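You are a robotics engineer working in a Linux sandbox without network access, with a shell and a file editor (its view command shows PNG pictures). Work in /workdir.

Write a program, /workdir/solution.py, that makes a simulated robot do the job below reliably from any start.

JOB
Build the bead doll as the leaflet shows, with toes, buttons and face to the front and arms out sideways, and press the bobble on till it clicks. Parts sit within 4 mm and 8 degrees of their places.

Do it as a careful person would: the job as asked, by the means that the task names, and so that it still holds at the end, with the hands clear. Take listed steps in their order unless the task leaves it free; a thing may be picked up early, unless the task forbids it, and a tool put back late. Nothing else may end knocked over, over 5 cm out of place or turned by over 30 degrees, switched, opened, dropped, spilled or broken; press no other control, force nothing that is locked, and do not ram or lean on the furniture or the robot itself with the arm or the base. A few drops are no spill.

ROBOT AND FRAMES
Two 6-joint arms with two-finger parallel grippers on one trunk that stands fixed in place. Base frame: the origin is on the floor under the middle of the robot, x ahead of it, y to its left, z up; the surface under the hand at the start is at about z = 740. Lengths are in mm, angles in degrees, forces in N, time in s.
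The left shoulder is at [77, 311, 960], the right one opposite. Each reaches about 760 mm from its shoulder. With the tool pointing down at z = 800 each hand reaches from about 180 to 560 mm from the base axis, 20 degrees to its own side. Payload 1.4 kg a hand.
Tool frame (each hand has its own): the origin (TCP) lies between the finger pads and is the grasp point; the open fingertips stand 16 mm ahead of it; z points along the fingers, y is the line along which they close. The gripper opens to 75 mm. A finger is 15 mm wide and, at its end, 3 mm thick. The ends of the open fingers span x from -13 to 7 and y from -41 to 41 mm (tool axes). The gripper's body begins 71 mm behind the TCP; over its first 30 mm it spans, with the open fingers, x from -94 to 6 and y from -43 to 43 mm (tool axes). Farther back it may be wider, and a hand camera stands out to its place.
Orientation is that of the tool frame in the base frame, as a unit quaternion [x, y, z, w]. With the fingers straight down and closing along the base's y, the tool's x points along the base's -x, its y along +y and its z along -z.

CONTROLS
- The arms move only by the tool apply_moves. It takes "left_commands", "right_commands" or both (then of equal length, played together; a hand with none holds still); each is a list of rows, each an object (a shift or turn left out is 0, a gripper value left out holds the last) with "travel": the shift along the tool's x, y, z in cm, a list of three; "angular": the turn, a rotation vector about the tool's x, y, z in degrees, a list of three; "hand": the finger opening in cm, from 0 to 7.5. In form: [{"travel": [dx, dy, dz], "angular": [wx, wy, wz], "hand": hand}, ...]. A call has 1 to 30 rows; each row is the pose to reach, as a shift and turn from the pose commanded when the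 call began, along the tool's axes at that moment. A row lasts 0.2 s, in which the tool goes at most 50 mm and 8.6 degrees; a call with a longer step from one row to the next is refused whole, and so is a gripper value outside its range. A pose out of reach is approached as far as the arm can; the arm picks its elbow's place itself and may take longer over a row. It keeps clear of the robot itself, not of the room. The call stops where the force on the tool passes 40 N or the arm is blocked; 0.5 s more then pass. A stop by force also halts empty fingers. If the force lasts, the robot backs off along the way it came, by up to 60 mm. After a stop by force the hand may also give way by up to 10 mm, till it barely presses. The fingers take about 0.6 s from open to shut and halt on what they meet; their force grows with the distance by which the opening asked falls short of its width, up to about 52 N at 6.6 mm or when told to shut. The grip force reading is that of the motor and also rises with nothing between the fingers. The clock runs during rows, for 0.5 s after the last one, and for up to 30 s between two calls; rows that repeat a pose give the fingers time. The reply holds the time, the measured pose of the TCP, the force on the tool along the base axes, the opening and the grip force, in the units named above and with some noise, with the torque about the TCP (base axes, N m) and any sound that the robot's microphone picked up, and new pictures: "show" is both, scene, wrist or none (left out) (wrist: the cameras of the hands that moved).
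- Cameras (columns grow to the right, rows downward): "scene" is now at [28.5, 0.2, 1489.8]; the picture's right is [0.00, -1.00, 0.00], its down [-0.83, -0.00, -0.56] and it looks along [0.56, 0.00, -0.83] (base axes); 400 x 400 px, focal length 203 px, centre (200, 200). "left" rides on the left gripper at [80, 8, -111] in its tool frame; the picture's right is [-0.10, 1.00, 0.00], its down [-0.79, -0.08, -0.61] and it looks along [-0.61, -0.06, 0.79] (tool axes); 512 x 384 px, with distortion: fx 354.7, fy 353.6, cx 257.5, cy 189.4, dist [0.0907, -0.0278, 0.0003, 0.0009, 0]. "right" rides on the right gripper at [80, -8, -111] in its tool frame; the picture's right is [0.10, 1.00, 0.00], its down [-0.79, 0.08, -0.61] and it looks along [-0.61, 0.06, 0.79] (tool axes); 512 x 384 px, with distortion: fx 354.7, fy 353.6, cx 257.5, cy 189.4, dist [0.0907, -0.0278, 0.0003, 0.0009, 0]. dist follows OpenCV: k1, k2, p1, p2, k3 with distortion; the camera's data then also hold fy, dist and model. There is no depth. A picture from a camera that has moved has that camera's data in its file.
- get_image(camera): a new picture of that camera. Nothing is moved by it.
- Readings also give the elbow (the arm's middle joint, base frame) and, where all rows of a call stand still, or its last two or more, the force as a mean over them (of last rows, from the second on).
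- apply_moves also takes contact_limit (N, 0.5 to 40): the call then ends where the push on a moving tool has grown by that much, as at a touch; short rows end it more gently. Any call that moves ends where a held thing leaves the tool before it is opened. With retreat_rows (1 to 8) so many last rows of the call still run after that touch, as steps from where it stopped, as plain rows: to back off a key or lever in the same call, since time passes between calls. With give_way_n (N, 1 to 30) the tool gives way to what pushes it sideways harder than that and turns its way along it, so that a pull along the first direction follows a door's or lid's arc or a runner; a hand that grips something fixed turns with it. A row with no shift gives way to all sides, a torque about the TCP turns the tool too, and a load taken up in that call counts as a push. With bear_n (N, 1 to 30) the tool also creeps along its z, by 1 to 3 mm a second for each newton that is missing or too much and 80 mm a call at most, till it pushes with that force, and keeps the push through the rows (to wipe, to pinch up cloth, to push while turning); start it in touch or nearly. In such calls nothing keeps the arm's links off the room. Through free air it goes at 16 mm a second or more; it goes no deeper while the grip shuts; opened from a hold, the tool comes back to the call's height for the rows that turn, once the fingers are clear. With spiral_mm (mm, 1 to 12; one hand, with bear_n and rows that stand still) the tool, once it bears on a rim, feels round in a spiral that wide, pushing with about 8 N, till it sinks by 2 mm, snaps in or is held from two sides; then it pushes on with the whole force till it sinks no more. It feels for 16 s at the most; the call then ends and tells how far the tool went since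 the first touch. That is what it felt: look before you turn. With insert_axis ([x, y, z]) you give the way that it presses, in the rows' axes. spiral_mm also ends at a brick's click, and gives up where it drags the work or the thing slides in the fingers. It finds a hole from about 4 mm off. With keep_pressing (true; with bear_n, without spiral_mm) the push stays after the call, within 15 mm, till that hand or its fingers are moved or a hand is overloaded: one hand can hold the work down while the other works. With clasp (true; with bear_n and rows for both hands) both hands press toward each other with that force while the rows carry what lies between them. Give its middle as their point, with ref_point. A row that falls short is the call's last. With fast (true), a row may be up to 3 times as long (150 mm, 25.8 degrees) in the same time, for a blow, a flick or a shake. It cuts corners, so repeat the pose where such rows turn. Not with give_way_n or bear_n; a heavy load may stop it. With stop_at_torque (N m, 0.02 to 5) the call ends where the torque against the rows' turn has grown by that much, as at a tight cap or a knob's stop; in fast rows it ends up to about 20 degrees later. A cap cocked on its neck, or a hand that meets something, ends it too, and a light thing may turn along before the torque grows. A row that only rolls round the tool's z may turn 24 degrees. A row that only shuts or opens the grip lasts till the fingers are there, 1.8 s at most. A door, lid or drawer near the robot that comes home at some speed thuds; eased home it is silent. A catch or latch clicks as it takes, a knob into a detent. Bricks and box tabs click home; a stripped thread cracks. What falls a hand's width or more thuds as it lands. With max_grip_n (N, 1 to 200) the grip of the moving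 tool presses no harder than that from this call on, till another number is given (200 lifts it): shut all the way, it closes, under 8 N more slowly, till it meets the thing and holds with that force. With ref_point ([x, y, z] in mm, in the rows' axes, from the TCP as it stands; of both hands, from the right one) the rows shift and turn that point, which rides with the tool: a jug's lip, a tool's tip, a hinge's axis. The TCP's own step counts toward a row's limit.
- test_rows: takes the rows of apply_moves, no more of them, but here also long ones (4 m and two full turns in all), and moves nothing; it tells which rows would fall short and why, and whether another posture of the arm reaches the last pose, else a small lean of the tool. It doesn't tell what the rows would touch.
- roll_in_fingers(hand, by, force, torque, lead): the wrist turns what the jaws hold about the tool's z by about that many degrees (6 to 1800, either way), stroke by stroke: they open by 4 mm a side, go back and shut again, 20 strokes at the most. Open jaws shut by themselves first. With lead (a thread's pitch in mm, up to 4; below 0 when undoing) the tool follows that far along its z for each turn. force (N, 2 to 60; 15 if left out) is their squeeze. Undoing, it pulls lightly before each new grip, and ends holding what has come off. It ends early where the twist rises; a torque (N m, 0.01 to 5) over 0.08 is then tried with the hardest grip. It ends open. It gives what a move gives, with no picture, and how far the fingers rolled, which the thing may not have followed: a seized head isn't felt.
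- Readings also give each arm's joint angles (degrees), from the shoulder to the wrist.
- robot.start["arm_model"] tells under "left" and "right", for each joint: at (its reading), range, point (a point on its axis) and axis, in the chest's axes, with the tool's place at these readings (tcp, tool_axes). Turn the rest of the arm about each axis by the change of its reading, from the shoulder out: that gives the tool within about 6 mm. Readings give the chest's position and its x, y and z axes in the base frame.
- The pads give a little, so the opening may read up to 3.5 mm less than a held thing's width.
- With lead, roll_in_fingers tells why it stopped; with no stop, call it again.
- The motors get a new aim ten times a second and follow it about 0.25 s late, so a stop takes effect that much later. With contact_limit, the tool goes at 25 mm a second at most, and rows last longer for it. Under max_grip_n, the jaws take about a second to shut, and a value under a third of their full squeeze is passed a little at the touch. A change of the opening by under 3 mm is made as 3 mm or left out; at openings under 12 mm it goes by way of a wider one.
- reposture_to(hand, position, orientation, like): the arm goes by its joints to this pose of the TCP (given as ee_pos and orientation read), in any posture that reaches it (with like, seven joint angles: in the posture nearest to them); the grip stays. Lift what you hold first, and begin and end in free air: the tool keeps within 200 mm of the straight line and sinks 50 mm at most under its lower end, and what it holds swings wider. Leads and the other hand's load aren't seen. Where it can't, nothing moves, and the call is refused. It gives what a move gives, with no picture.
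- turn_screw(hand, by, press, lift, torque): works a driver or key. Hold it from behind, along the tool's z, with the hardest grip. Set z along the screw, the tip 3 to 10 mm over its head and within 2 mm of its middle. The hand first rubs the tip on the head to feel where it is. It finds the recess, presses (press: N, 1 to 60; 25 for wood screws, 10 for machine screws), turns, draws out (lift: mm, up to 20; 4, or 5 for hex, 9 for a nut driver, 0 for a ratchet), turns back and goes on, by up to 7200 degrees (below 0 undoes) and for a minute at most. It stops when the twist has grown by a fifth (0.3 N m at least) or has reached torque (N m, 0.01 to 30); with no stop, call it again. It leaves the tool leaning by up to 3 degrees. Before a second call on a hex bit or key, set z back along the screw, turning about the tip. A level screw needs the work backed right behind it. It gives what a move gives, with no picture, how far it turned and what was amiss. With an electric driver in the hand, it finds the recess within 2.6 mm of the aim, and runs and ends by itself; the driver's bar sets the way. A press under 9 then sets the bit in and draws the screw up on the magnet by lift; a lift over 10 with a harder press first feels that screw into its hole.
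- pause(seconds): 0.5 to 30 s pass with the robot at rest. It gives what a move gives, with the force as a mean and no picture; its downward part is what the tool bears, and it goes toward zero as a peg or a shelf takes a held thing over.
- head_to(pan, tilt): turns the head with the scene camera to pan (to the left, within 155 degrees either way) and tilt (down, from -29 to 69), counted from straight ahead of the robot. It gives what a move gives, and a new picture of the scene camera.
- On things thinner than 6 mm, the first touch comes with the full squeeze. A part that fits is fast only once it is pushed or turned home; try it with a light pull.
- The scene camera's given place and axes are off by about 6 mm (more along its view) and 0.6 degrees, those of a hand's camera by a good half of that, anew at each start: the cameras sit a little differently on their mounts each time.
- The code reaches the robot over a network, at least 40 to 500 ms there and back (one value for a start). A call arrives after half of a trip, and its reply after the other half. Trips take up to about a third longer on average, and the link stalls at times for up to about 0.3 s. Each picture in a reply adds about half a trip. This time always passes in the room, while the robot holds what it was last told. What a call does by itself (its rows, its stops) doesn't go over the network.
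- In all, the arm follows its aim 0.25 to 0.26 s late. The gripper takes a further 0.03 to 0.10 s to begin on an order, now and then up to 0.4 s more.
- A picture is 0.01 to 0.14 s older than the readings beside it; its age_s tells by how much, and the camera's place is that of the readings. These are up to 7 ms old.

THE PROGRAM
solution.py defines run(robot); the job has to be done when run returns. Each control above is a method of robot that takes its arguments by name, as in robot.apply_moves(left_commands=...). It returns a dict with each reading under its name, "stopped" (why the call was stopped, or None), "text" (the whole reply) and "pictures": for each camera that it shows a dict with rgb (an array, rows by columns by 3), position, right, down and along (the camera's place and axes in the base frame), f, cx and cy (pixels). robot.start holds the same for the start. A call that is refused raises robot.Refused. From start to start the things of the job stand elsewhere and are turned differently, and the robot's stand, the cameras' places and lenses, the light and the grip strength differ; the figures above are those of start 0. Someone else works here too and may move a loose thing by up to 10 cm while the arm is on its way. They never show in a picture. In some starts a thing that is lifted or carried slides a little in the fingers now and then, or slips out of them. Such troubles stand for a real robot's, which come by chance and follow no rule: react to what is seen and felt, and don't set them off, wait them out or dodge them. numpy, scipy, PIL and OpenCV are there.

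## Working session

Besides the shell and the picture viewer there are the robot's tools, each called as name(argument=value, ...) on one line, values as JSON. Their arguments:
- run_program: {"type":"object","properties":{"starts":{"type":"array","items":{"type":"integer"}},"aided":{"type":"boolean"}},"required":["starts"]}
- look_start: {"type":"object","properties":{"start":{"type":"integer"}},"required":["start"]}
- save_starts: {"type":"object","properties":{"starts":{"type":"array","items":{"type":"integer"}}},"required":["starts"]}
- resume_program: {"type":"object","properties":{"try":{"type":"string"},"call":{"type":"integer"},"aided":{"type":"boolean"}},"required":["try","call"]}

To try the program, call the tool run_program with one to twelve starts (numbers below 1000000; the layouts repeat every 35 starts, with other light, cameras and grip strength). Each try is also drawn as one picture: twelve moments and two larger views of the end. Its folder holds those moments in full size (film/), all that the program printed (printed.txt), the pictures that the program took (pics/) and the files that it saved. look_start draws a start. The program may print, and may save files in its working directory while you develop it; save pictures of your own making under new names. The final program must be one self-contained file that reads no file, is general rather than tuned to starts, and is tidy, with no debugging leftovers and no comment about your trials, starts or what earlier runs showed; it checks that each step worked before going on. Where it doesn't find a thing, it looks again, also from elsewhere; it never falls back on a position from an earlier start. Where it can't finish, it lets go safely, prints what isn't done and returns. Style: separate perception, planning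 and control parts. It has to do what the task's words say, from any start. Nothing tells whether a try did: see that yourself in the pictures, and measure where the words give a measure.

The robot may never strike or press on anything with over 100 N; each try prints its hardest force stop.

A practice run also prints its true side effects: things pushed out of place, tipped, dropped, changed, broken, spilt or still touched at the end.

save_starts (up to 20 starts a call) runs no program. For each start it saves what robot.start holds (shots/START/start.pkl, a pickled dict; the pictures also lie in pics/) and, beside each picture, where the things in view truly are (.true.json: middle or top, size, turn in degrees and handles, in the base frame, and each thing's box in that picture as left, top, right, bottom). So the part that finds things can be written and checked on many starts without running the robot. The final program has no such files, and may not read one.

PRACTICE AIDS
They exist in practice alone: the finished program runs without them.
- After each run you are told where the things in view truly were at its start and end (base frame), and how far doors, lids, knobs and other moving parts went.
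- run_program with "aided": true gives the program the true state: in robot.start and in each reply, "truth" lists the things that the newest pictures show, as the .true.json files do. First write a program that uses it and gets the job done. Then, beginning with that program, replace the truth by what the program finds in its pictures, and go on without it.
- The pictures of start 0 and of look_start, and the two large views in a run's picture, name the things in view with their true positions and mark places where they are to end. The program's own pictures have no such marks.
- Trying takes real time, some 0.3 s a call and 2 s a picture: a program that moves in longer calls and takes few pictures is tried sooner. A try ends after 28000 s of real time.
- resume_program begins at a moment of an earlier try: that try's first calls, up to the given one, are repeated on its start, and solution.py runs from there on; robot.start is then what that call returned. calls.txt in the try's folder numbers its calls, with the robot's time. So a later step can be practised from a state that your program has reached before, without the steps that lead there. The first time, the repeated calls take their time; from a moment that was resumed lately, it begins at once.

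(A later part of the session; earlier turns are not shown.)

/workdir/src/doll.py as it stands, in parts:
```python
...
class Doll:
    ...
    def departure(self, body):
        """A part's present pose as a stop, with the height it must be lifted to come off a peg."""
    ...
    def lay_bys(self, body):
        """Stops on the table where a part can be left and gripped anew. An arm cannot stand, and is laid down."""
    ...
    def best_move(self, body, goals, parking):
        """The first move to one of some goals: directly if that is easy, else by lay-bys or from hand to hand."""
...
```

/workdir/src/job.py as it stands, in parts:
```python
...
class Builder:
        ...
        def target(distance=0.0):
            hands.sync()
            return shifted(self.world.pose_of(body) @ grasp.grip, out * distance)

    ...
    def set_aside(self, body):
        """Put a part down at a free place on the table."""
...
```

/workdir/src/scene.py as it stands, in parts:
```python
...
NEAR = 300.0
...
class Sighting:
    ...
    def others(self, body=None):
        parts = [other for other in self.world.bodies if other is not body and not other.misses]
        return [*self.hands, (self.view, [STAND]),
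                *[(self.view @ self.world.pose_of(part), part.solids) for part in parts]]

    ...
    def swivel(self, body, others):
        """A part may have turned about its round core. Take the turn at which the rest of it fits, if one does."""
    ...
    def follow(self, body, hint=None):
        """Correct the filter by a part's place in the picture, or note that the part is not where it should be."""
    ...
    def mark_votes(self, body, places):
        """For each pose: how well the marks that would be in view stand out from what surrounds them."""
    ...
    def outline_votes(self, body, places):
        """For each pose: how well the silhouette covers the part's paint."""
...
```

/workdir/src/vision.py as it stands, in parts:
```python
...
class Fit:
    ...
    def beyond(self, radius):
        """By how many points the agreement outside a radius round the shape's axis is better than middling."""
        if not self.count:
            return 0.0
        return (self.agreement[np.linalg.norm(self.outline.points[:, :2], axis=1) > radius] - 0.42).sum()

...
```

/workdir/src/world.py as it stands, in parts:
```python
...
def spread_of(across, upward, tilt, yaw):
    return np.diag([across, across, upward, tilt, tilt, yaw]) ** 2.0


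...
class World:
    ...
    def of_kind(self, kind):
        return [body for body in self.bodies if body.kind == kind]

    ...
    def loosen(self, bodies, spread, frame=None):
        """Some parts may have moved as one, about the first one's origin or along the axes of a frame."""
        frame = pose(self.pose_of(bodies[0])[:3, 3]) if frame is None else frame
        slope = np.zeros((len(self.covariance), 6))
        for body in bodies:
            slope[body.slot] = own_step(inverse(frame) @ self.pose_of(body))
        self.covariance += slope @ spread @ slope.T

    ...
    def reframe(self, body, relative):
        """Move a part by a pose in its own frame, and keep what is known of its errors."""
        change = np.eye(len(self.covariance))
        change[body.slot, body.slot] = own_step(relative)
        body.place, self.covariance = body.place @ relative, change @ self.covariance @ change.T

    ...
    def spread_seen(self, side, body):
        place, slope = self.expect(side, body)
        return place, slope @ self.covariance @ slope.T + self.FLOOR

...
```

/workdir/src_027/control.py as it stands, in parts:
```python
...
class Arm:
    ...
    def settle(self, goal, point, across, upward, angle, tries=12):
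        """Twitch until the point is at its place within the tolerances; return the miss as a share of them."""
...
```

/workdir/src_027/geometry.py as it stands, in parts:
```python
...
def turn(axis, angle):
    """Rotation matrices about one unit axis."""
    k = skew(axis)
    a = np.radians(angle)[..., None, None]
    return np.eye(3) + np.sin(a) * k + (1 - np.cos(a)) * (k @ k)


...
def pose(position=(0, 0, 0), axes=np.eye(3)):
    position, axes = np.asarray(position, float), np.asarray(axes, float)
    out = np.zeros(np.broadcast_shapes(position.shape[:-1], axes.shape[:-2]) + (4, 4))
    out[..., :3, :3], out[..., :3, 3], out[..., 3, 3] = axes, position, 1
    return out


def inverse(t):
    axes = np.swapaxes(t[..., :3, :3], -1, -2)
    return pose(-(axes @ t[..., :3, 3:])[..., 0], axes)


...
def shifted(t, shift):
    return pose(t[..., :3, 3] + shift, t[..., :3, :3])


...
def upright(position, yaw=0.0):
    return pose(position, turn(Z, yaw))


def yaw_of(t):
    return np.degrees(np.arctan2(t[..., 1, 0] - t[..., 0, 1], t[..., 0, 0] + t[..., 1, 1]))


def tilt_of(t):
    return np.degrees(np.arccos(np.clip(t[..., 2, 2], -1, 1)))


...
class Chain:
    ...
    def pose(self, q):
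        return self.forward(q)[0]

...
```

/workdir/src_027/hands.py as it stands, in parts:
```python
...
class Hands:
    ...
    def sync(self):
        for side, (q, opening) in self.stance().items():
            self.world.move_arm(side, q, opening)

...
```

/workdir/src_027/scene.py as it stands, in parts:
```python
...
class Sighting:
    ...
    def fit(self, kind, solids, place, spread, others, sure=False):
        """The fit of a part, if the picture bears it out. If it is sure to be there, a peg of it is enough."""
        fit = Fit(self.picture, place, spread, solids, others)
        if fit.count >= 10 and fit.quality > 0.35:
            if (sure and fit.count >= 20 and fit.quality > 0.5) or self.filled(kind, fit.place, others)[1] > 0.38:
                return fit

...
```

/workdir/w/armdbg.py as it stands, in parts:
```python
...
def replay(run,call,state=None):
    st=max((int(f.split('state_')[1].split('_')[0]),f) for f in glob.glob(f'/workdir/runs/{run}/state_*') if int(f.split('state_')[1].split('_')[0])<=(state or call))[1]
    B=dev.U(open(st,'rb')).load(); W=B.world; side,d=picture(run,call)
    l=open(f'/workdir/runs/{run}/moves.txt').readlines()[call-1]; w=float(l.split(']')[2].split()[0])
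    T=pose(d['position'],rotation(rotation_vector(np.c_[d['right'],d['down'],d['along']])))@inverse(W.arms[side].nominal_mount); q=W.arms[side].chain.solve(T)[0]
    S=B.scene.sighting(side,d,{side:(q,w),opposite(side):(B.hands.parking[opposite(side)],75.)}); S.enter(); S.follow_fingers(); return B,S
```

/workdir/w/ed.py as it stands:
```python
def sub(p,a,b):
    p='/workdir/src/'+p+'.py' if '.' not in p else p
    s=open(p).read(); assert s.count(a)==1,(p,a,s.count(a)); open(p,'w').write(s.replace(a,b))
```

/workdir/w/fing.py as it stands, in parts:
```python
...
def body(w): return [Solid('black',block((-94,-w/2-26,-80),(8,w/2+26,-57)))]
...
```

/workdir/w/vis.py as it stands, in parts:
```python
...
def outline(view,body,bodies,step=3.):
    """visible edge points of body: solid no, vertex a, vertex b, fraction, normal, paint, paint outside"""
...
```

View /workdir/w/a.png

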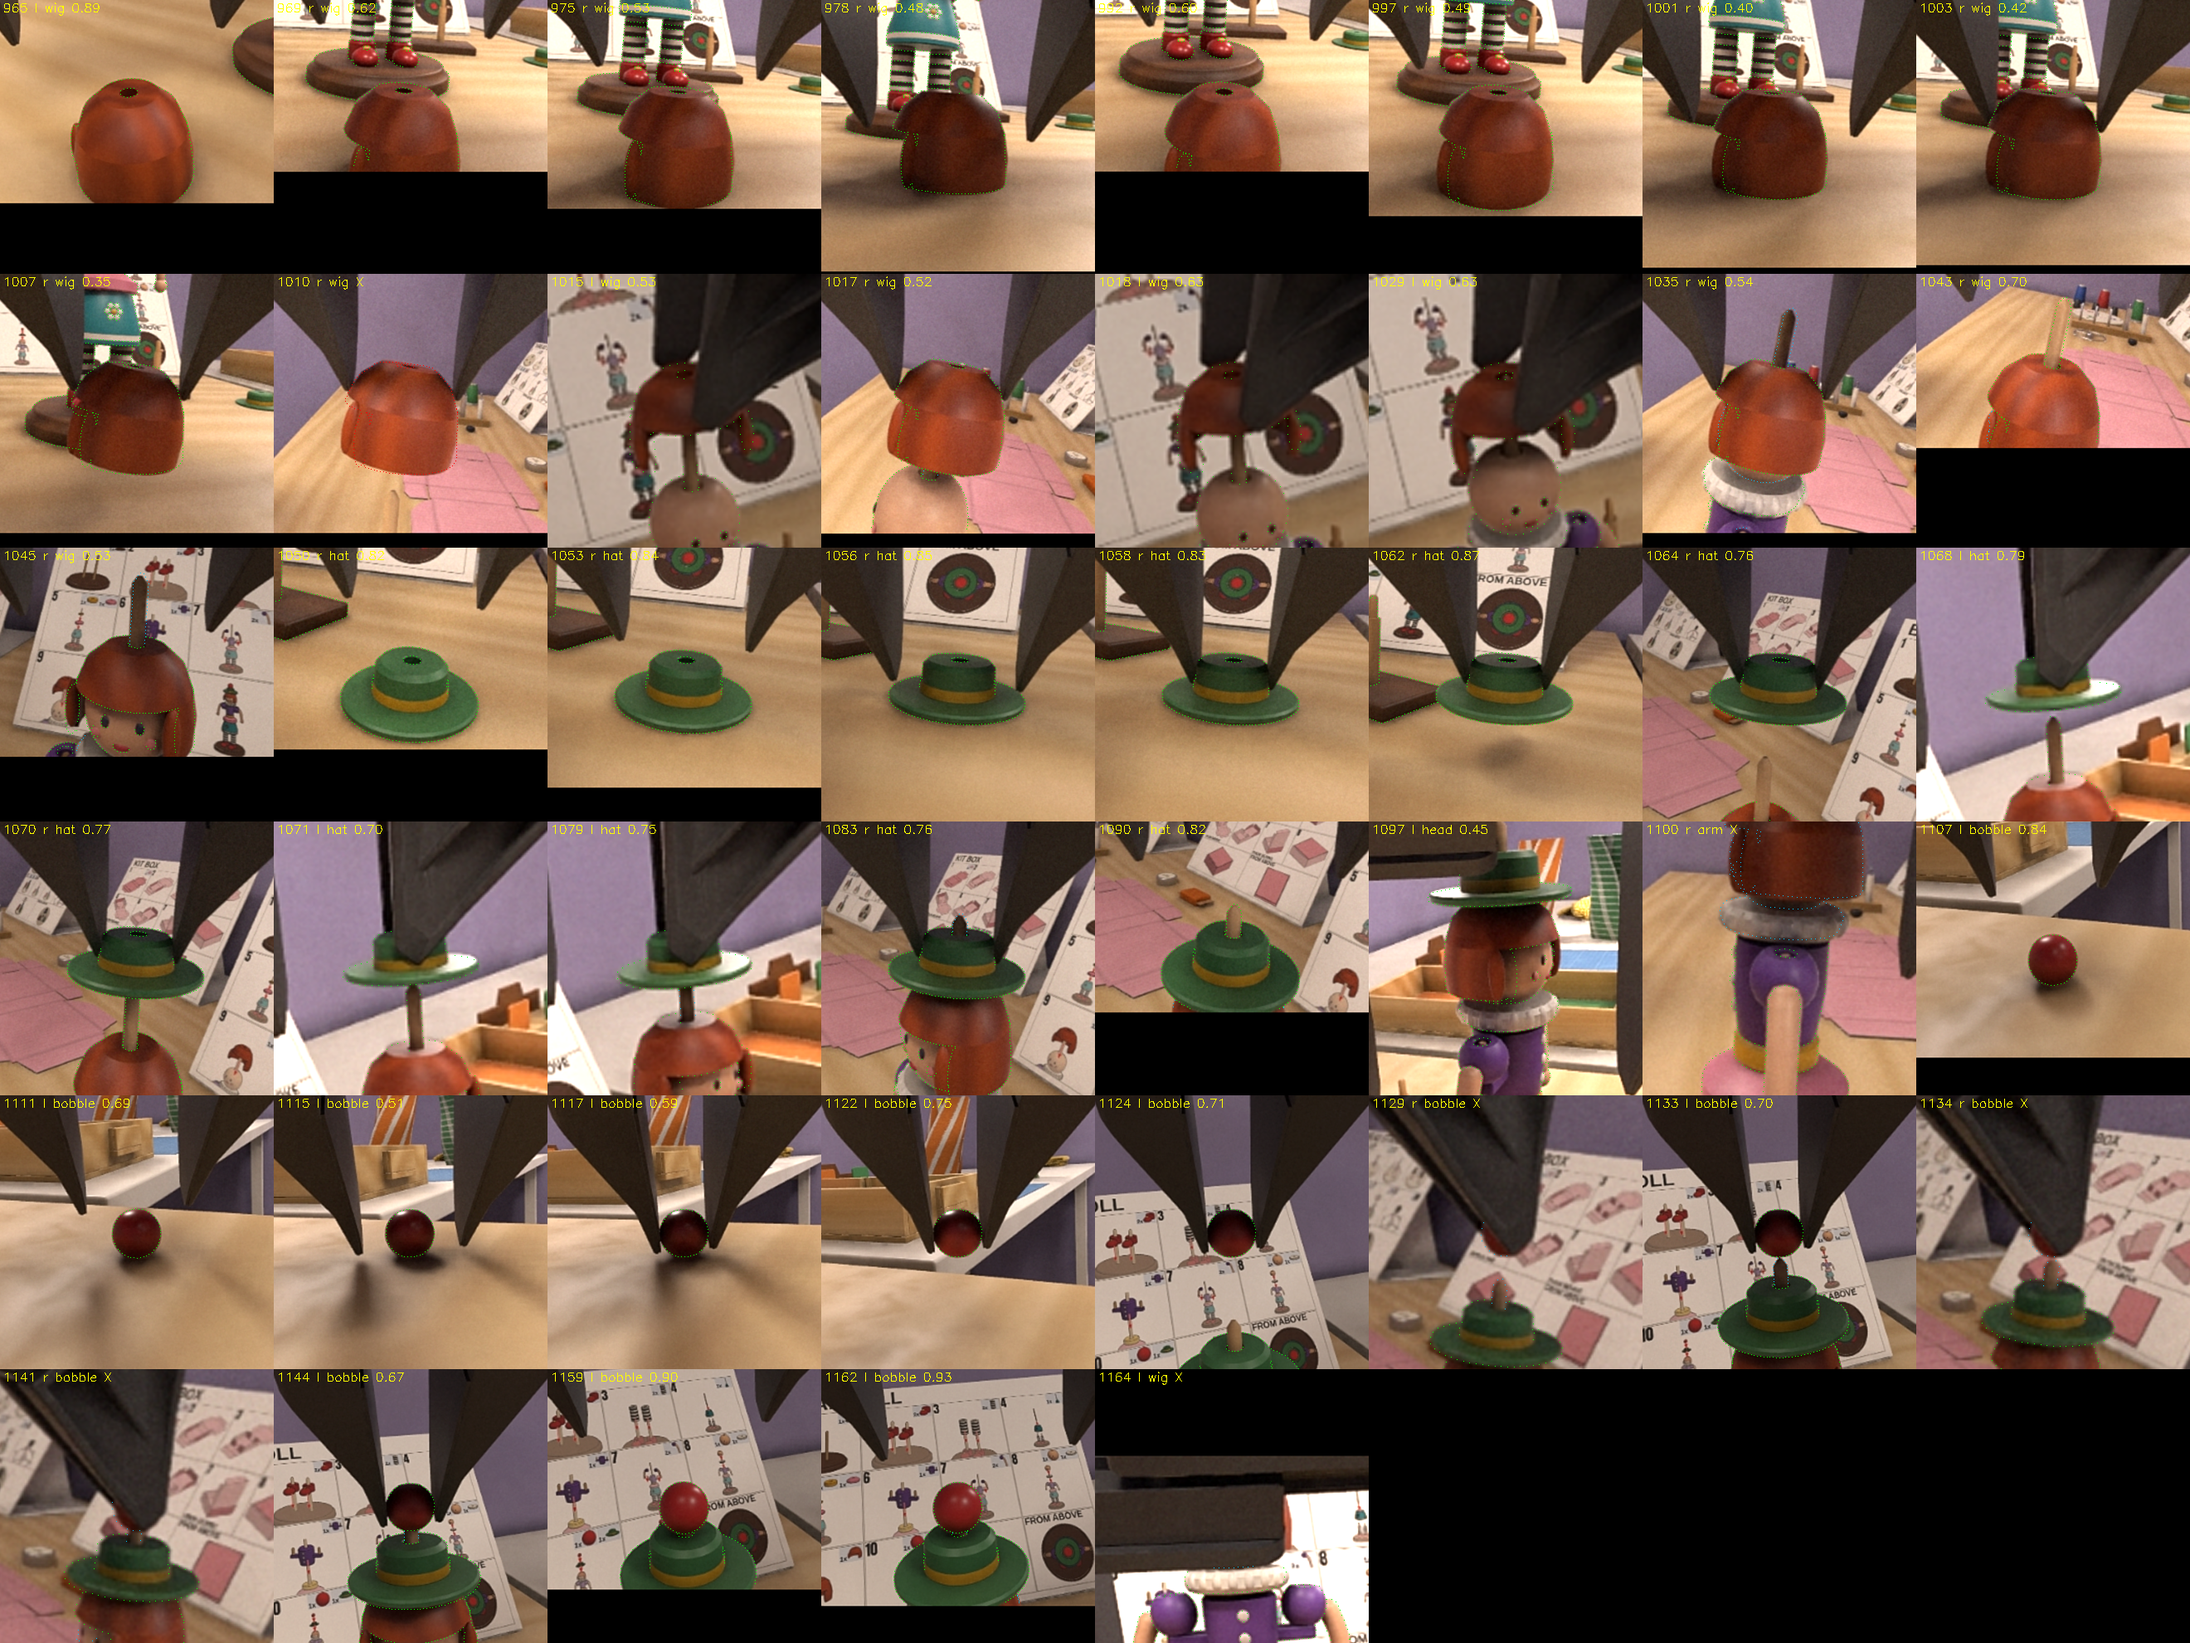

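```bash
cd /workdir; python - <<'E'
import cv2,numpy as np
d='/workdir/runs/030_start16/pics/'
ims=[cv2.imread(d+f) for f in ['737_right.png','796_left.png','799_left.png','802_left.png']]
cv2.imwrite('w/a.png',np.vstack([np.hstack(ims[:2]),np.hstack(ims[2:4])]))
E
```

```text
(no output)
```

View /workdir/w/a.png

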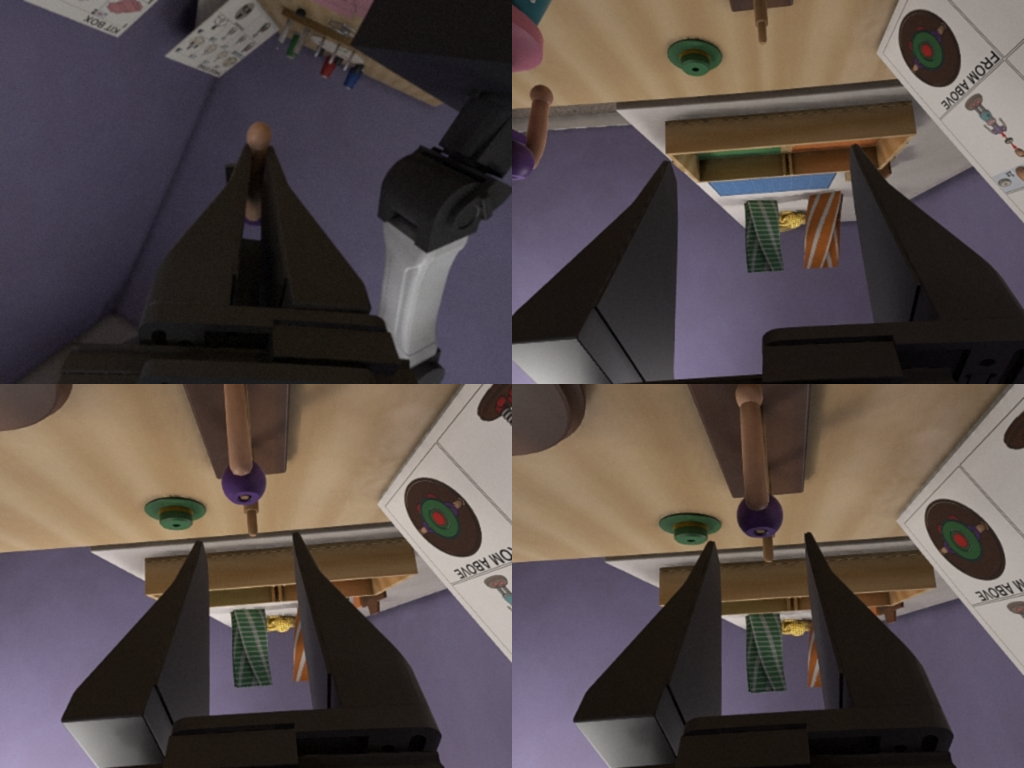

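```bash
cd /workdir; python - <<'E'
import cv2,numpy as np,os,re
d='/workdir/runs/030_start16/pics/'
fs=sorted((f for f in os.listdir(d) if f.endswith('.png')),key=lambda f:int(f.split('_')[0]))
calls=[int(l.split()[0]) for l in open(d+'../moves.txt') if "'show'" in l]
fs=fs[-len(calls):]
m=dict(zip(calls,fs)); print([(c,m[c]) for c in (731,794,797,799,806)])
ims=[cv2.imread(d+m[c]) for c in (731,794,799,806)]
cv2.imwrite('w/a.png',np.vstack([np.hstack(ims[:2]),np.hstack(ims[2:4])]))
E
```

```text
[(731, '793_right.png'), (794, '858_left.png'), (797, '861_left.png'), (799, '863_left.png'), (806, '870_left.png')]
```

View /workdir/w/a.png

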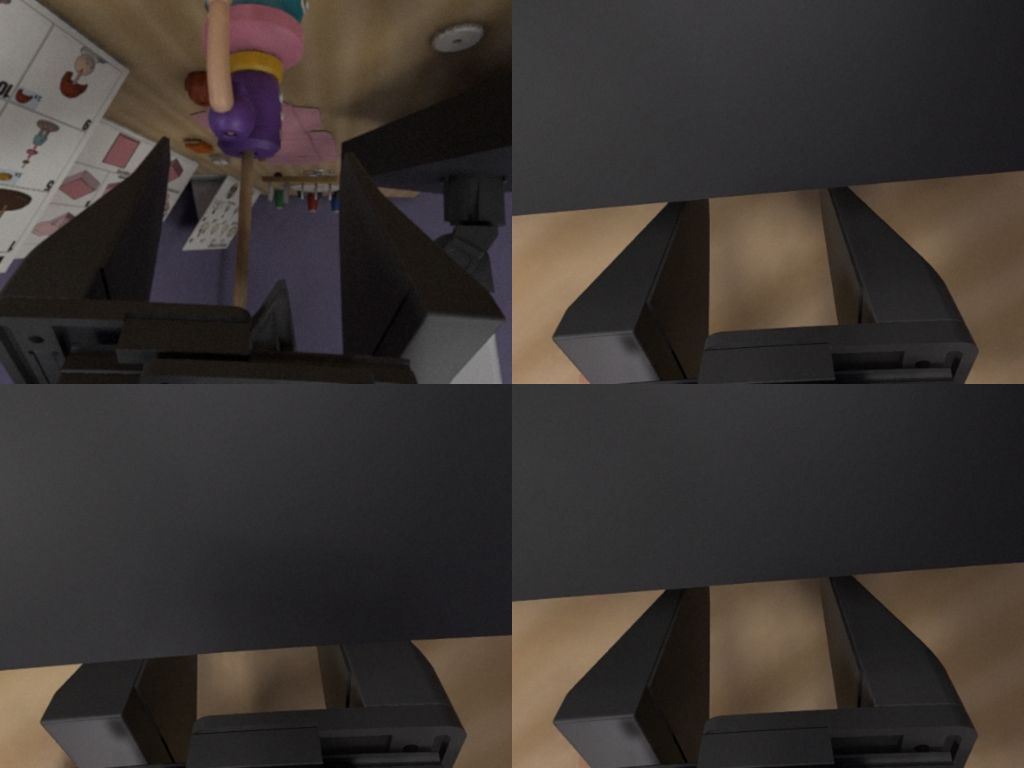

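```bash
cd /workdir; cat w/armdbg.py w/ed.py w/zs.py; grep -n "wig" runs/030_start14/log.txt | grep -v " look " | cut -c1-170 | tail -22; ls runs/030_start14/*.pkl
```

```text
import sys; sys.path.insert(0,'/workdir/w')
from fake import *
np.set_printoptions(precision=1,suppress=True,linewidth=200)
def upto(n,kind):
    B=make(n); D=B.doll; W=B.world
    for step in STEPS:
        if step.kind==kind: break
        for b in W.of_kind(step.kind):
            b.place=D.goals(b)[0].place; b.mounted=True; b.fallen=False
    return B
if __name__=='__main__':
  for n in map(int,sys.argv[1:]):
    B=upto(n,'arm' ); D=B.doll; W=B.world
    print('layout',n,'plinth',D.plinth.place[:2,3],round(yaw_of(D.plinth.place)),'rest',W.of_kind('rest')[0].place[:2,3],round(yaw_of(W.of_kind('rest')[0].place)))
    for b in W.of_kind('arm'):
        J=Journey(W,b,D.departure(b),D.goals(b),B.hands.parking)
        s=J.exact(J.start); nh=len(HOLDS['arm']); nc=len(J.tools)//nh
        print(' arm',b.place[:3,3],round(yaw_of(b.place)),round(tilt_of(b.place)),b.place[2,:3],'start',[[int(np.isfinite(s[k,h*nc:(h+1)*nc]).sum()) for h in range(nh)] for k in range(2)],end=' ')
        out=[]
        for g in D.goals(b):
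            J=Journey(W,b,D.departure(b),[g],B.hands.parking); m=J.solve(); r=Relay(J).solve(); out.append((m and round(float(m.cost),1), r and round(float(r.cost),1)))
        print(out)
import json,glob
def picture(run,call):
    k=sum('show' in l for l in open(f'/workdir/runs/{run}/moves.txt').readlines()[:call])
    fs=sorted((int(f.split('/')[-1].split('_')[0]),f) for f in glob.glob(f'/workdir/runs/{run}/pics/*.json')); f=[f for n,f in fs if n][k-1]
    d=json.load(open(f)); d['rgb']=cv2.imread(f[:-4]+'png')[...,::-1]; return f.split('_')[-1][:-5],d
def replay(run,call,state=None):
    st=max((int(f.split('state_')[1].split('_')[0]),f) for f in glob.glob(f'/workdir/runs/{run}/state_*') if int(f.split('state_')[1].split('_')[0])<=(state or call))[1]
    B=dev.U(open(st,'rb')).load(); W=B.world; side,d=picture(run,call)
    l=open(f'/workdir/runs/{run}/moves.txt').readlines()[call-1]; w=float(l.split(']')[2].split()[0])
    T=pose(d['position'],rotation(rotation_vector(np.c_[d['right'],d['down'],d['along']])))@inverse(W.arms[side].nominal_mount); q=W.arms[side].chain.solve(T)[0]
    S=B.scene.sighting(side,d,{side:(q,w),opposite(side):(B.hands.parking[opposite(side)],75.)}); S.enter(); S.follow_fingers(); return B,S
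def sub(p,a,b):
    p='/workdir/src/'+p+'.py' if '.' not in p else p
    s=open(p).read(); assert s.count(a)==1,(p,a,s.count(a)); open(p,'w').write(s.replace(a,b))
import sys,glob,cv2,numpy as np
run,a,b=sys.argv[1],int(sys.argv[2]),int(sys.argv[3]); n=int(sys.argv[4]) if len(sys.argv)>4 else 4
ims=[cv2.imread(f) for f in sorted(glob.glob(f'/workdir/runs/{run}/z/*.png')) if a<=int(f[-8:-4])<=b]
while len(ims)%n: ims.append(ims[0]*0)
cv2.imwrite('/workdir/w/a.png',np.vstack([np.hstack(ims[i:i+n]) for i in range(0,len(ims),n)]))
415:[982] before closing wig est [366.   82.5 740.3] y145.4 t0.1 | true [366.  81. 740.] y144 t0
416:[984] trouble  the fingers did not close round the wig
417:[989] plan wig est [366.   82.5 740.3] y145.4 t0.1 | true [366.  81. 740.] y144 t0 | right w44.4 h-35p50>h78p50 cost 7.7 drop 0.0 to [500.7  31.1 920. ]
421:[1001] before closing wig est [368.1  81.7 740.5] y146.6 t0.5 | true [369.  80. 740.] y133 t0
423:[1003] closed wig est [368.2  81.5 740.9] y147.0 t0.7 | true [369.  80. 740.] y133 t2 | w42.1 inhand [20.8  0.3 27.7]
424:[1003] plan wig est [368.2  81.5 740.9] y147.0 t0.7 | true [369.  80. 740.] y133 t2 | w42.1 inhand [20.8  0.3 27.7] | right w44.4 h-34p50>h78p50 cost 1.3 drop 0.0 to 
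426:[1007] lifted wig est [369.   84.2 772.2] y146.8 t1.6 | true [370.  82. 768.] y132 t7 | w41.0 inhand [22.7  0.5 28.8]
427:[1007] plan wig est [369.   84.2 772.2] y146.8 t1.6 | true [370.  82. 768.] y132 t7 | w41.0 inhand [22.7  0.5 28.8] | right w44.4 h-34p50>h78p50 cost 1.1 drop 0.0 to 
429:[1010] hover wig est [496.7  32.5 999.7] y-102.2 t7.0 | true [502.  29. 995.] y-116 t7 | plinth est [500.6  30.2] y-101.7 true [501.0, 29.0] y-102 t0 | w41.0 inhand [
433:[1021] aligned wig est [500.7  30.4 959.1] y-101.5 t1.0 | true [504.  28. 958.] y-116 t2 | plinth est [500.6  30.2] y-101.7 true [501.0, 29.0] y-102 t0 | w41.0 inhand
435:[1029] entered wig est [501.7  30.8 948. ] y-101.4 t0.7 | true [502.  30. 947.] y-115 t2 | w41.0 inhand [22.1  1.9 29.5] [-0.   0.4 -7.8]
437:[1037] lowered wig est [501.7  30.9 920.8] y-102.0 t0.7 | true [501.  29. 924.] y-115 t2 | plinth est [500.6  30.2] y-101.7 true [501.0, 29.0] y-102 t0 | w41.0 inhand
439:[1043] released wig est [501.4  30.3 920.9] y-103.3 t0.4 | true [502.  30. 921.] y-116 t0 | plinth est [500.8  30. ] y-101.7 true [501.0, 29.0] y-102 t0
441:[1045] checked wig est [501.4  30.6 920.8] y-103.7 t0.2 | true [502.  30. 921.] y-116 t0 | plinth est [500.9  30.2] y-101.7 true [501.0, 29.0] y-102 t0 True
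473:[1094] checked wig est [501.   31.1 920.6] y-104.4 t0.3 | true [502.  29. 920.] y-116 t0 | plinth est [501.2  30.7] y-101.7 true [501.0, 29.0] y-102 t0 True
507:[1162] ===== wig cpu 286 wall 2481 pics 274 mem 263
508:[1162] plan wig est [501.   30.6 920.4] y-116.1 t0.4 | true [502.  29. 920.] y-115 t0 None
509:[1162] plan wig est [501.   30.6 920.4] y-116.1 t0.4 | true [502.  29. 920.] y-115 t0 None
510:[1162] plan wig est [501.   30.6 920.4] y-116.1 t0.4 | true [502.  29. 920.] y-115 t0 None
511:[1162] plan wig est [501.   30.6 920.4] y-116.1 t0.4 | true [502.  29. 920.] y-115 t0 None
518:[1166] checked wig est [501.5  30.9 920.4] y-115.8 t0.3 | true [502.  29. 920.] y-115 t0 | plinth est [501.   30.6] y-101.7 true [501.0, 29.0] y-102 t0 True
527:[1172] UNDONE ['wig']
runs/030_start14/none_1162.pkl
runs/030_start14/state_1045_hat.pkl
runs/030_start14/state_1090_bobble.pkl
runs/030_start14/state_1162_wig.pkl
runs/030_start14/state_1171_None.pkl
runs/030_start14/state_135_stocking.pkl
runs/030_start14/state_247_skirt.pkl
runs/030_start14/state_322_flounce.pkl
runs/030_start14/state_34_shoe.pkl
runs/030_start14/state_375_sash.pkl
runs/030_start14/state_429_bodice.pkl
runs/030_start14/state_543_arm.pkl
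runs/030_start14/state_633_arm.pkl
runs/030_start14/state_691_ruff.pkl
runs/030_start14/state_745_head.pkl
runs/030_start14/state_916_wig.pkl
```

```bash
cd /workdir; export OMP_NUM_THREADS=1 OPENBLAS_NUM_THREADS=1; cat > w/wigyaw.py <<'E'
import sys; sys.path.insert(0,'/workdir/w')
from armdbg import *
import re
def looks(run,kind,lo):
    for l in open(f'/workdir/runs/{run}/log.txt'):
        m=re.match(r'\[(\d+)\]\s+look \w+ (.*)',l)
        if m and int(m[1])>=lo and kind[:4] in m[2].split('MISS')[0]: yield int(m[1])
def tell(kind,f):
    if not f.count: return 0,0
    p=f.outline.points
    m=(p[:,1]<-8)&(p[:,2]<18) if kind=='wig' else np.array([s.mark for s in SHAPES[kind]])[f.outline.solids]
    return (f.agreement[m]-0.42).sum(),m.sum()
kind=sys.argv[1]
for run in sys.argv[2:]:
    hat=int(glob.glob(f'/workdir/runs/{run}/state_*_hat.pkl')[0].split('state_')[1].split('_')[0])
    tr=[l for l in open(f'/workdir/runs/{run}/log.txt') if f'checked {kind}' in l]
    print(run,re.findall(r'y(-?[\d.]+)',tr[0])[:2])
    for c in list(looks(run,kind,hat))[:9]:
        B,S=replay(run,c,hat); W=B.world; b=W.of_kind(kind)[0]
        if W.arms[S.side].opening<70: continue
        for o in W.bodies:
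            if o.mounted and o is not b: S.follow(o)
        place,spread=W.spread_seen(S.side,b); others=S.others(b); out=[]
        for a in range(-24,25,8):
            f=Fit(S.picture,place@upright((0,0,0),a),spread+spread_of(.4,.3,.8,5),b.solids,others)
            t,n=tell(kind,f); out.append(f"{yaw_of(inverse(place)@f.place):4.0f}:{t:5.1f}/{n:<3d}")
        print(' ',c,int(place[2,3]),' '.join(out))
E
python w/wigyaw.py wig 030_start14 030_start31 030_start17 030_start33 030_start6 030_start24 029_start28 2>&1 | tail -50
```

```text
030_start14 ['-103.7', '-116']
  1045 139  -22: -7.5/38   -13: 15.8/43   -12: 10.0/43    -1: -2.4/46     6: -4.8/47     9:-10.1/59    21:-20.1/57 
  1068 309  -23:  1.4/20   -11:  6.3/20   -11:  6.2/20    -3:  0.6/18     8: -3.2/17    22: -1.9/11    22: -2.5/9  
  1071 309  -23:  1.3/20   -12:  6.4/20   -11:  6.3/20    -3: -0.3/18     8: -3.4/17    14: -4.4/14    22: -2.7/9  
  1079 309  -23:  2.3/20   -12:  6.3/20   -11:  6.2/20    -3: -0.1/18     8: -3.5/17    18: -3.5/12    22: -2.5/9  
  1094 174  -21: -3.9/37   -12: 10.9/40   -12: 11.3/41    -1:  0.9/40     4:  0.8/39    11: -1.8/51    12: -2.8/51 
  1097 202  -25: -6.9/30   -12:  3.4/26   -12:  5.4/26     2: -6.7/18    12: -5.7/17    16: -4.3/17    27: -6.2/22 
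030_start31 ['-56.1', '-56']
  1056 143  -23:-17.6/51   -14:-11.1/48    -0: 21.4/62     0: 22.4/64     0: 23.6/63    10: -9.1/49    26:-11.5/50 
  1086 308  -24: -5.0/18    -9: -2.4/18    -1:  4.0/15    -0:  3.9/13    -0:  3.5/12    14: -2.2/10    25: -3.0/11 
  1090 308  -23: -5.3/18    -8: -2.5/18    -1:  4.5/15    -0:  4.1/13     0:  4.1/13    14: -2.0/10    25: -3.5/11 
  1104 308  -24: -5.1/19    -9: -3.3/18    -0:  4.1/15    -0:  3.8/13     0:  3.3/12    14: -2.8/10    26: -2.8/11 
  1113 163  -23: -4.3/21   -11:  1.6/24    -1:  5.0/23     1:  6.3/22     6:  3.4/21    15: -4.0/23    19: -4.9/22 
  1117 176  -20:-13.6/41    -1: 19.2/52    -1: 20.0/49    -0: 20.5/48     0: 19.4/46    14: -8.6/40    26: -9.0/38 
030_start17 ['-107.5', '-107']
  1040 143  -24:-12.2/50   -13: -8.4/50    -0: 23.1/61     0: 23.5/63     0: 22.9/63    15:-11.1/50    26:-12.4/51 
  1077 300  -19: -3.2/11   -14: -2.8/12    -1:  3.8/16    -0:  4.3/16     1:  5.2/16    14:  0.2/11    22:  0.3/11 
  1082 300  -19: -3.8/11   -17: -4.0/11    -1:  4.1/16    -0:  4.6/16     0:  4.5/16    14: -1.0/11    24: -0.2/11 
  1087 300  -20: -4.0/11   -12: -0.6/12    -1:  4.1/16    -0:  4.5/16     0:  4.2/16    14: -1.1/11    22: -0.2/11 
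  1098 156  -24:  0.0/0    -15:  0.0/0     -8:  0.0/0      1:  1.5/3      2:  2.5/5     17: -2.0/9     24: -0.9/9  
  1100 234  -23: -4.6/14   -12: -3.3/12    -7: -2.2/13     1:  3.7/15     3:  2.3/13    13: -2.3/13    24: -4.6/15 
030_start33 ['-52.4', '-52']
  996 148  -26:-13.3/43   -10:-11.0/52     0: 19.3/47     0: 16.5/45     1: 17.1/43    17:-10.2/43    23: -9.6/37 
  1022 352  -24: -5.2/18   -15: -2.4/20    -1:  6.8/21    -0:  6.0/20     1:  6.8/20    13: -0.4/19    22: -0.3/26 
  1026 351  -27: -3.8/17   -14: -0.8/20    -0:  7.5/21     0:  6.9/20     1:  6.7/20    14: -0.5/19    22: -0.1/26 
  1039 351  -29: -4.3/17    -9:  0.8/20     0:  7.3/21     1:  6.6/20     1:  6.5/20    13: -2.5/19    23: -2.4/26 
  1049 160  -25: -5.5/16   -16: -6.2/15    -1:  2.3/11     0: -0.5/7      7:  0.0/0     16:  0.0/0     25:  0.0/0  
  1053 177  -22:-13.8/41    -2:  9.0/45    -0: 12.1/41     0: 14.7/39     1: 13.3/40    14: -8.5/41    23: -9.5/39 
030_start6 ['-54.3', '-54']
  940 141  -24:-18.8/54   -14:-22.1/56    -0: 17.1/61    -0: 17.0/58     0: 15.9/56    12:-12.2/53    24:-12.4/48 
  974 305  -24: -5.6/15   -14: -3.6/18     0:  6.2/19     0:  6.2/19     1:  7.8/19    16: -2.0/22    27: -1.6/24 
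  979 305  -24: -5.2/15   -12: -2.9/19     0:  7.9/19     0:  7.9/19     1:  7.3/20    16: -2.8/23    25: -3.0/24 
  987 306  -25: -3.9/13   -14: -4.7/18     0:  7.5/19     0:  6.7/19     1:  6.2/20    13: -1.1/22    25: -1.2/22 
  996 159  -25: -5.1/13    -8:  0.1/14    -8: -2.1/5     -0: -1.7/4      7:  0.0/0     15:  0.0/0     23:  0.0/0  
  1000 181  -26:-14.2/37    -2:  5.9/47     0:  8.7/45     1:  9.7/42     2:  7.5/36    14: -8.6/36    24:-10.2/36 
030_start24 ['-49.2', '-49']
  911 140  -25:-17.6/52    -7: -0.2/64    -4:  6.3/57     0: 18.9/52     0: 18.9/52    15: -9.0/47    24: -8.7/42 
  939 299  -23: -1.8/7    -14: -1.3/8     -1:  5.3/12    -1:  5.8/13     0:  4.7/12    13: -2.0/11    23: -3.9/10 
  942 299  -27: -1.4/6    -14: -1.0/8     -1:  5.6/13     0:  5.5/12     1:  4.5/12    13: -2.1/11    24: -4.0/10 
  948 299  -24: -2.2/7    -14: -0.3/8     -1:  4.7/11    -0:  4.8/13     0:  5.0/11    13: -1.8/12    23: -3.9/10 
  957 158  -24: -1.2/8    -14: -0.5/9     -3:  2.2/4     -1:  1.1/2      9:  0.0/0     17:  0.0/0     23:  0.0/0  
  961 175  -25:-10.8/41   -13: -6.1/40     0: 16.7/46     1: 16.9/50     1: 15.6/49     3: 14.3/51    19: -8.6/41 
029_start28 ['-39.9', '-40']
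  1001 144  -20:-14.9/48   -11:-17.0/61    -0: 19.7/60     0: 17.2/57     0: 16.1/55    12:-12.7/51    23:-12.2/49 
  1026 301  -17: -0.7/11   -15:  0.6/11    -1:  4.8/11    -1:  5.6/12     0:  4.9/11    13: -3.1/10    23: -3.8/9  
  1031 301  -22: -3.5/12   -15:  0.1/11    -1:  5.1/11    -0:  6.0/12     1:  5.5/11    13: -3.0/10    23: -3.8/9  
  1037 301  -19: -3.3/12   -15:  0.8/11    -1:  4.8/11    -1:  5.5/12     0:  4.9/11    13: -3.1/10    23: -3.8/9  
  1047 159  -25: -2.2/10   -16: -0.9/8     -3:  0.7/3     -1:  1.1/2      9:  0.0/0     16:  0.0/0     26: -0.3/3  
  1051 176  -19: -8.6/41    -1: 15.5/50    -0: 14.2/47    -0: 13.6/47     0: 13.7/45    18:-10.9/41    23: -9.8/41 
```

```bash
cd /workdir; cp -r src src_030; grep -n "beyond\|CORES" src/*.py | grep -v "^src/planning"; cat > w/e1.py <<'E'
import sys; sys.path.insert(0,'/workdir/w')
from ed import sub
# --- B: which points tell the turn
sub('shapes','''# The radius up to which a part is round: only what lies beyond it tells how the part is turned.
CORES = {"arm": 10.0, "shoe": 10.6, "bodice": 16.0}
''','''# Parts that may turn unnoticed: the radius up to which they are round, how far they may have turned, and the
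# agreement of the rest with a picture under which a turn is suspected.
Core = namedtuple("Core", "radius most suspect")
CORES = {"arm": Core(10.0, 48, -1.5), "shoe": Core(10.6, 180, -1.5), "bodice": Core(16.0, 84, -1.5),
         "wig": Core(8.0, 36, 5.0)}
UPSIDE_DOWN_HEAD = pose(31.7 * Z, turn(Y, 180.0))
''')
sub('vision','''    def beyond(self, radius):
        """By how many points the agreement outside a radius round the shape's axis is better than middling."""
        if not self.count:
            return 0.0
        return (self.agreement[np.linalg.norm(self.outline.points[:, :2], axis=1) > radius] - 0.42).sum()
''','''    def beyond_core(self, kind):
        """By how many points the agreement is better than middling, where a part is not round."""
        if not self.count:
            return 0.0
        x, y, z = self.outline.points.T
        reach = -y * (z < 18) if kind == "wig" else np.hypot(x, y)
        return (self.agreement[reach > CORES[kind].radius] - 0.42).sum()
''')
sub('scene','fit.beyond(CORES[kind]) < -8','fit.beyond_core(kind) < -8')
sub('scene','''    def swivel(self, body, others):''','''    def swivel(self, body, others, to_beat):''')
sub('scene','''        most = {"arm": 48, "bodice": 84, "shoe": 180}[body.kind]
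''','')
sub('scene','np.arange(-most, most + 1, 12.0)','np.arange(-CORES[body.kind].most, CORES[body.kind].most + 1, 12.0)')
sub('scene','5.0), (3.0, None)','5.0), (to_beat, None)')
sub('scene','''            if fit.quality > 0.5 and fit.beyond(CORES[body.kind]) > best[0]:
                best = (fit.beyond(CORES[body.kind]), change)''','''            if fit.quality > 0.5 and fit.beyond_core(body.kind) > best[0]:
                best = (fit.beyond_core(body.kind), change)''')
sub('scene','''            if body.kind == "bodice" and abs(yaw_of(best[1])) > 50:
                body.votes, body.faced, body.examined = 0 * body.votes, False, False
''','''            if body.kind == "wig":
                body.votes *= 0
            elif body.kind == "bodice" and abs(yaw_of(best[1])) > 50:
                body.votes, body.faced, body.examined = 0 * body.votes, False, False
''')
sub('scene','''        if body.kind in CORES and hint is None and place[2, 3] < NEAR and fit.beyond(CORES[body.kind]) < -1.5:
            if self.swivel(body, others):
''','''        if body.kind in CORES and hint is None and place[2, 3] < NEAR and (body.faced or body.kind != "wig"):
            agreement = fit.beyond_core(body.kind)
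            if agreement < CORES[body.kind].suspect and self.swivel(body, others, max(3.0, agreement + 4.5)):
''')
sub('scene','''merit = fit.count * (fit.quality - 0.35) + (kind == "arm") * fit.beyond(CORES["arm"]) / 3''','''merit = fit.count * (fit.quality - 0.35) + (fit.beyond_core(kind) / 3 if kind == "arm" else 0)''')
sub('planning','Hold((0, 0, 22), 44.4, 16, cost=2.0)','Hold((0, 0, 22), 43.0, 16, cost=14.0)')
# --- A: a head may be upside down
sub('world','''        self.votes = np.zeros(len(YAWS))
''','''        self.votes, self.flipped_votes = np.zeros((2, len(YAWS)))
''')
sub('world','''    seat, urgency = None, 0.0  # DEV
''','''    seat, urgency, empty_grips, flipped_votes = None, 0.0, 0, np.zeros(90)  # DEV
''')
sub('scene','''        """Gather votes on where a part's front is."""
        places = self.fits[body].place @ upright((0, 0, 0), YAWS)
        body.votes += self.outline_votes(body, places) if body.kind == "wig" else self.mark_votes(body, places)
''','''        """Gather votes on where a part's front is. The head's shape does not even tell which way up it is."""
        place, turns = self.fits[body].place, upright((0, 0, 0), YAWS)
        body.votes += (self.outline_votes if body.kind == "wig" else self.mark_votes)(body, place @ turns)
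        if body.kind == "head" and not body.mounted:
            body.flipped_votes = body.flipped_votes + self.mark_votes(body, place @ UPSIDE_DOWN_HEAD @ turns)
''')
sub('scene','''        by_shape = body.kind == "bodice"
''','''        if body.kind == "head" and not body.mounted and body.flipped_votes.max() > max(body.votes.max(), 0.5) + 2:
            self.world.reframe(body, UPSIDE_DOWN_HEAD)
            body.votes, body.flipped_votes = body.flipped_votes, body.votes
            body.faced, body.fallen = False, bool(tilt_of(body.place) > 25)
        by_shape = body.kind == "bodice"
''')
sub('scene','''                body.votes, body.faced = np.roll(body.votes, -best), True''','''                body.votes, body.flipped_votes = np.roll(body.votes, -best), np.roll(body.flipped_votes, best)
                body.faced = True''')
sub('doll','''        here, goals = self.departure(body), self.goals(body)
''','''        if body.kind == "head" and body.fallen and not body.faced:
            return self.best_move(body, [stop for stop in self.lay_bys(body) if not stop.cost], parking)
        here, goals = self.departure(body), self.goals(body)
''')
sub('doll','''        """The next move of a part towards its seat. One that is on its peg already is turned or lowered there."""''','''        """The next move of a part towards its seat. One that is on its peg already is turned or lowered there,
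        and a head that hides its face is first stood on the table."""''')
# uncover
sub('doll','''    def neighbour(self, body):''','''    def cover(self, body):
        """The topmost part that keeps the fingers from the head or the wig, while it can still be taken off."""
        above = [part for part in self.parts if part.kind in ("wig", "hat") and part.place[2, 3] > body.place[2, 3] + 1]
        if above and body.kind in ("head", "wig") and not self.world.of_kind("bobble")[0].mounted:
            return max(above, key=lambda part: part.place[2, 3])

    def neighbour(self, body):''')
sub('doll','not self.world.of_kind("bobble")[0].mounted:','all(part.kind != "bobble" for part in self.parts):')
sub('job','''        elif not body.mounted:
            self.attempt, body.examined''','''        elif body.mounted:
            if self.doll.cover(body):
                body.corrections -= 0.5
                self.set_aside(self.doll.cover(body))
        else:
            self.attempt, body.examined''')
# --- C: after an empty grip, look again; if the hand's camera cannot see the part, reach lower
sub('world','self.width, self.lay, self.troubles, self.corrections = 0.0, np.eye(3), [], 0','self.width, self.lay, self.troubles = 0.0, np.eye(3), []\n        self.corrections = self.empty_grips = 0')
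sub('job','''        hands.settle(side, target(), PAD, 0.8, 0.8, 1.2)
''','''        lower = 0 if any(seen) or body.holder or body.mounted else 2.5 * (body.empty_grips % 4)
        hands.settle(side, shifted(target(), -lower * Z), PAD, 0.8, 0.8, 1.2, tries=4 if lower else 12)
''')
sub('job','''            self.world.loosen([body], spread_of(3, 0.5, 2, 8))
''','''            self.world.loosen([body], spread_of(3, 0.5, 2, 8))
            body.examined, body.seen_from, body.empty_grips = False, [], body.empty_grips + 1
''')
sub('hands','''    def settle(self, side, tool, point, across, upward, angle):''','''    def settle(self, side, tool, point, across, upward, angle, tries=12):''')
sub('hands','point, across, upward, angle)\n        self.sync()','point, across, upward, angle, tries)\n        self.sync()')
E
python w/e1.py; cat w/resurvey.py; cat w/fake.py
```

```text
src/scene.py:101:        return (kind == "arm" and fit.place[2, 3] < NEAR and fit.beyond(CORES[kind]) < -8
src/scene.py:136:            if fit.quality > 0.5 and fit.beyond(CORES[body.kind]) > best[0]:
src/scene.py:137:                best = (fit.beyond(CORES[body.kind]), change)
src/scene.py:154:        if body.kind in CORES and hint is None and place[2, 3] < NEAR and fit.beyond(CORES[body.kind]) < -1.5:
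src/scene.py:289:                merit = fit.count * (fit.quality - 0.35) + (kind == "arm") * fit.beyond(CORES["arm"]) / 3
src/shapes.py:152:# The radius up to which a part is round: only what lies beyond it tells how the part is turned.
src/shapes.py:153:CORES = {"arm": 10.0, "shoe": 10.6, "bodice": 16.0}
src/vision.py:221:    def beyond(self, radius):
"""replay the survey pictures of a run"""
from armdbg import *
import scene as SC
def shots(run,count=14):
    fs=sorted((int(f.split('/')[-1].split('_')[0]),f) for f in glob.glob(f'/workdir/runs/{run}/pics/*.json') if 'true' not in f); fs=[f for n,f in fs if n][:count]
    n=int(run.split('start')[1])
    start=pickle.load(open(f'/workdir/shots/{n%35}/start.pkl','rb')); R=Rob(); R.start=start; Hd=Hands(R); out=[]
    for f in fs:
        d=json.load(open(f)); d['rgb']=cv2.imread(f[:-4]+'png')[...,::-1]; side=f.split('_')[-1][:-5]
        T=pose(d['position'],rotation(rotation_vector(np.c_[d['right'],d['down'],d['along']])))@inverse(Hd.world.arms[side].nominal_mount); q=Hd.world.arms[side].chain.solve(T)[0]
        out.append((side,d,{side:(q,75.),opposite(side):(Hd.parking[opposite(side)],75.)})); Hd.scene.learn_light(side,d)
    return Hd,[Hd.scene.sighting(*s) for s in out]
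if __name__=='__main__':
    Hd,S=shots(sys.argv[1]); sc=Hd.scene; sc.calibrate(S); sc.take_stock(S); print(sc.wanted())
    for k in sc.wanted():
        for i,s in enumerate(S):
            s.enter()
            print(i,[c.round() for c,d in s.patches(k,s.unexplained())],[(round(float(o),2),f,p[:3,3].round()) for o,f,p in s.guesses(k,True)])
    pickle.dump((sc,S),open('/tmp/sv.pkl','wb'))
    print([(b.place[:3,3],b.fallen,b.confirmed) for b in sc.world.of_kind('stocking')])
"""Dry run of the job logic: perfect arms, no pictures."""
import sys; sys.path.insert(0,'/workdir/w')
import dev
from plan import setup,hp
from job import *
import hands as H, control, time, traceback, pickle
class Rob:
    class Refused(Exception): pass
def send(s,postures,opening=None,**o):
    s.calls=getattr(s,'calls',0)+1
    if opening is not None:
        s.opening=opening
        if opening==0: s.opening=Fake.width-1
    return ''
def follow(s,way,stride=40.,opening=None,**o):
    s.q=s.aim=np.array(way[-1]); return send(s,way,opening)
def resync(s): s.aim=s.q.copy()
control.Arm.resynchronise=resync; control.Arm.send=send; control.Arm.follow=follow
class S:
    def __init__(s,W,side): s.fits={b:None for b in W.bodies}; s.camera=W.arms[side].camera()
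def look(s,side,*a,**k): s.sync(); s.looks=getattr(s,'looks',0)+1; return S(s.world,side)
H.Hands.look=look
oldv=H.Hands.view
def view(s,*a,**k):
    r=oldv(s,*a,**k)
    if r is None: Fake.log.append('noview')
    return r
H.Hands.view=view

def press(s,*a): s.heard+='snap'
control.Arm.press=press
oldf=Builder.fetch
class Fake(Builder):
    def fetch(s,body,grasp): Fake.width=grasp.width; return oldf(s,body,grasp)
    def note(s,word,body=None,*more):
        if word=='plan' and more[0]:
            m=more[0]; g=m.grasp
            if body.holder and (body.aloft): Fake.log.append(f"{body.kind[:4]}:{g.side[0].upper()}{'l'*int(g.width<9)}"+(f"={m.taker.side[0].upper()}{'l'*int(m.taker.width<9)}({m.cost:.0f})" if m.taker else '' if m.stop.peg else '*'))
        elif word=='plan': Fake.log.append(body.kind+':NONE')
        elif word=='trouble': Fake.log.append('!'+str(more[0]))
        if VERB: print(word,body and body.kind,more if word!='plan' else '')
VERB=False
def make(n):
    W,park=setup(n); R=Rob(); R.start=pickle.load(open(f'/workdir/shots/{n}/start.pkl','rb')); B=Fake(R)
    B.world=B.hands.world=B.scene.world=W
    for o in SIDES: B.arms[o].q=B.arms[o].aim=B.hands.parking[o].copy()
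    for b in W.bodies: b.examined=True
    B.hands.sync(); B.doll=Doll(W); B.MOST_TROUBLES=2; B.MOST_SEARCHES=0; return B
if __name__=='__main__':
  for n in map(int,sys.argv[1:]):
    B=make(n); t0=time.time(); Fake.log=[]
    B.build(); B.finish()
    print(n,f't{time.time()-t0:.0f} looks {B.hands.looks}',' '.join(l for l in Fake.log if len(l.split(':')[-1])>1 or l[:3]=='arm'),B.doll.undone(),flush=True)
```

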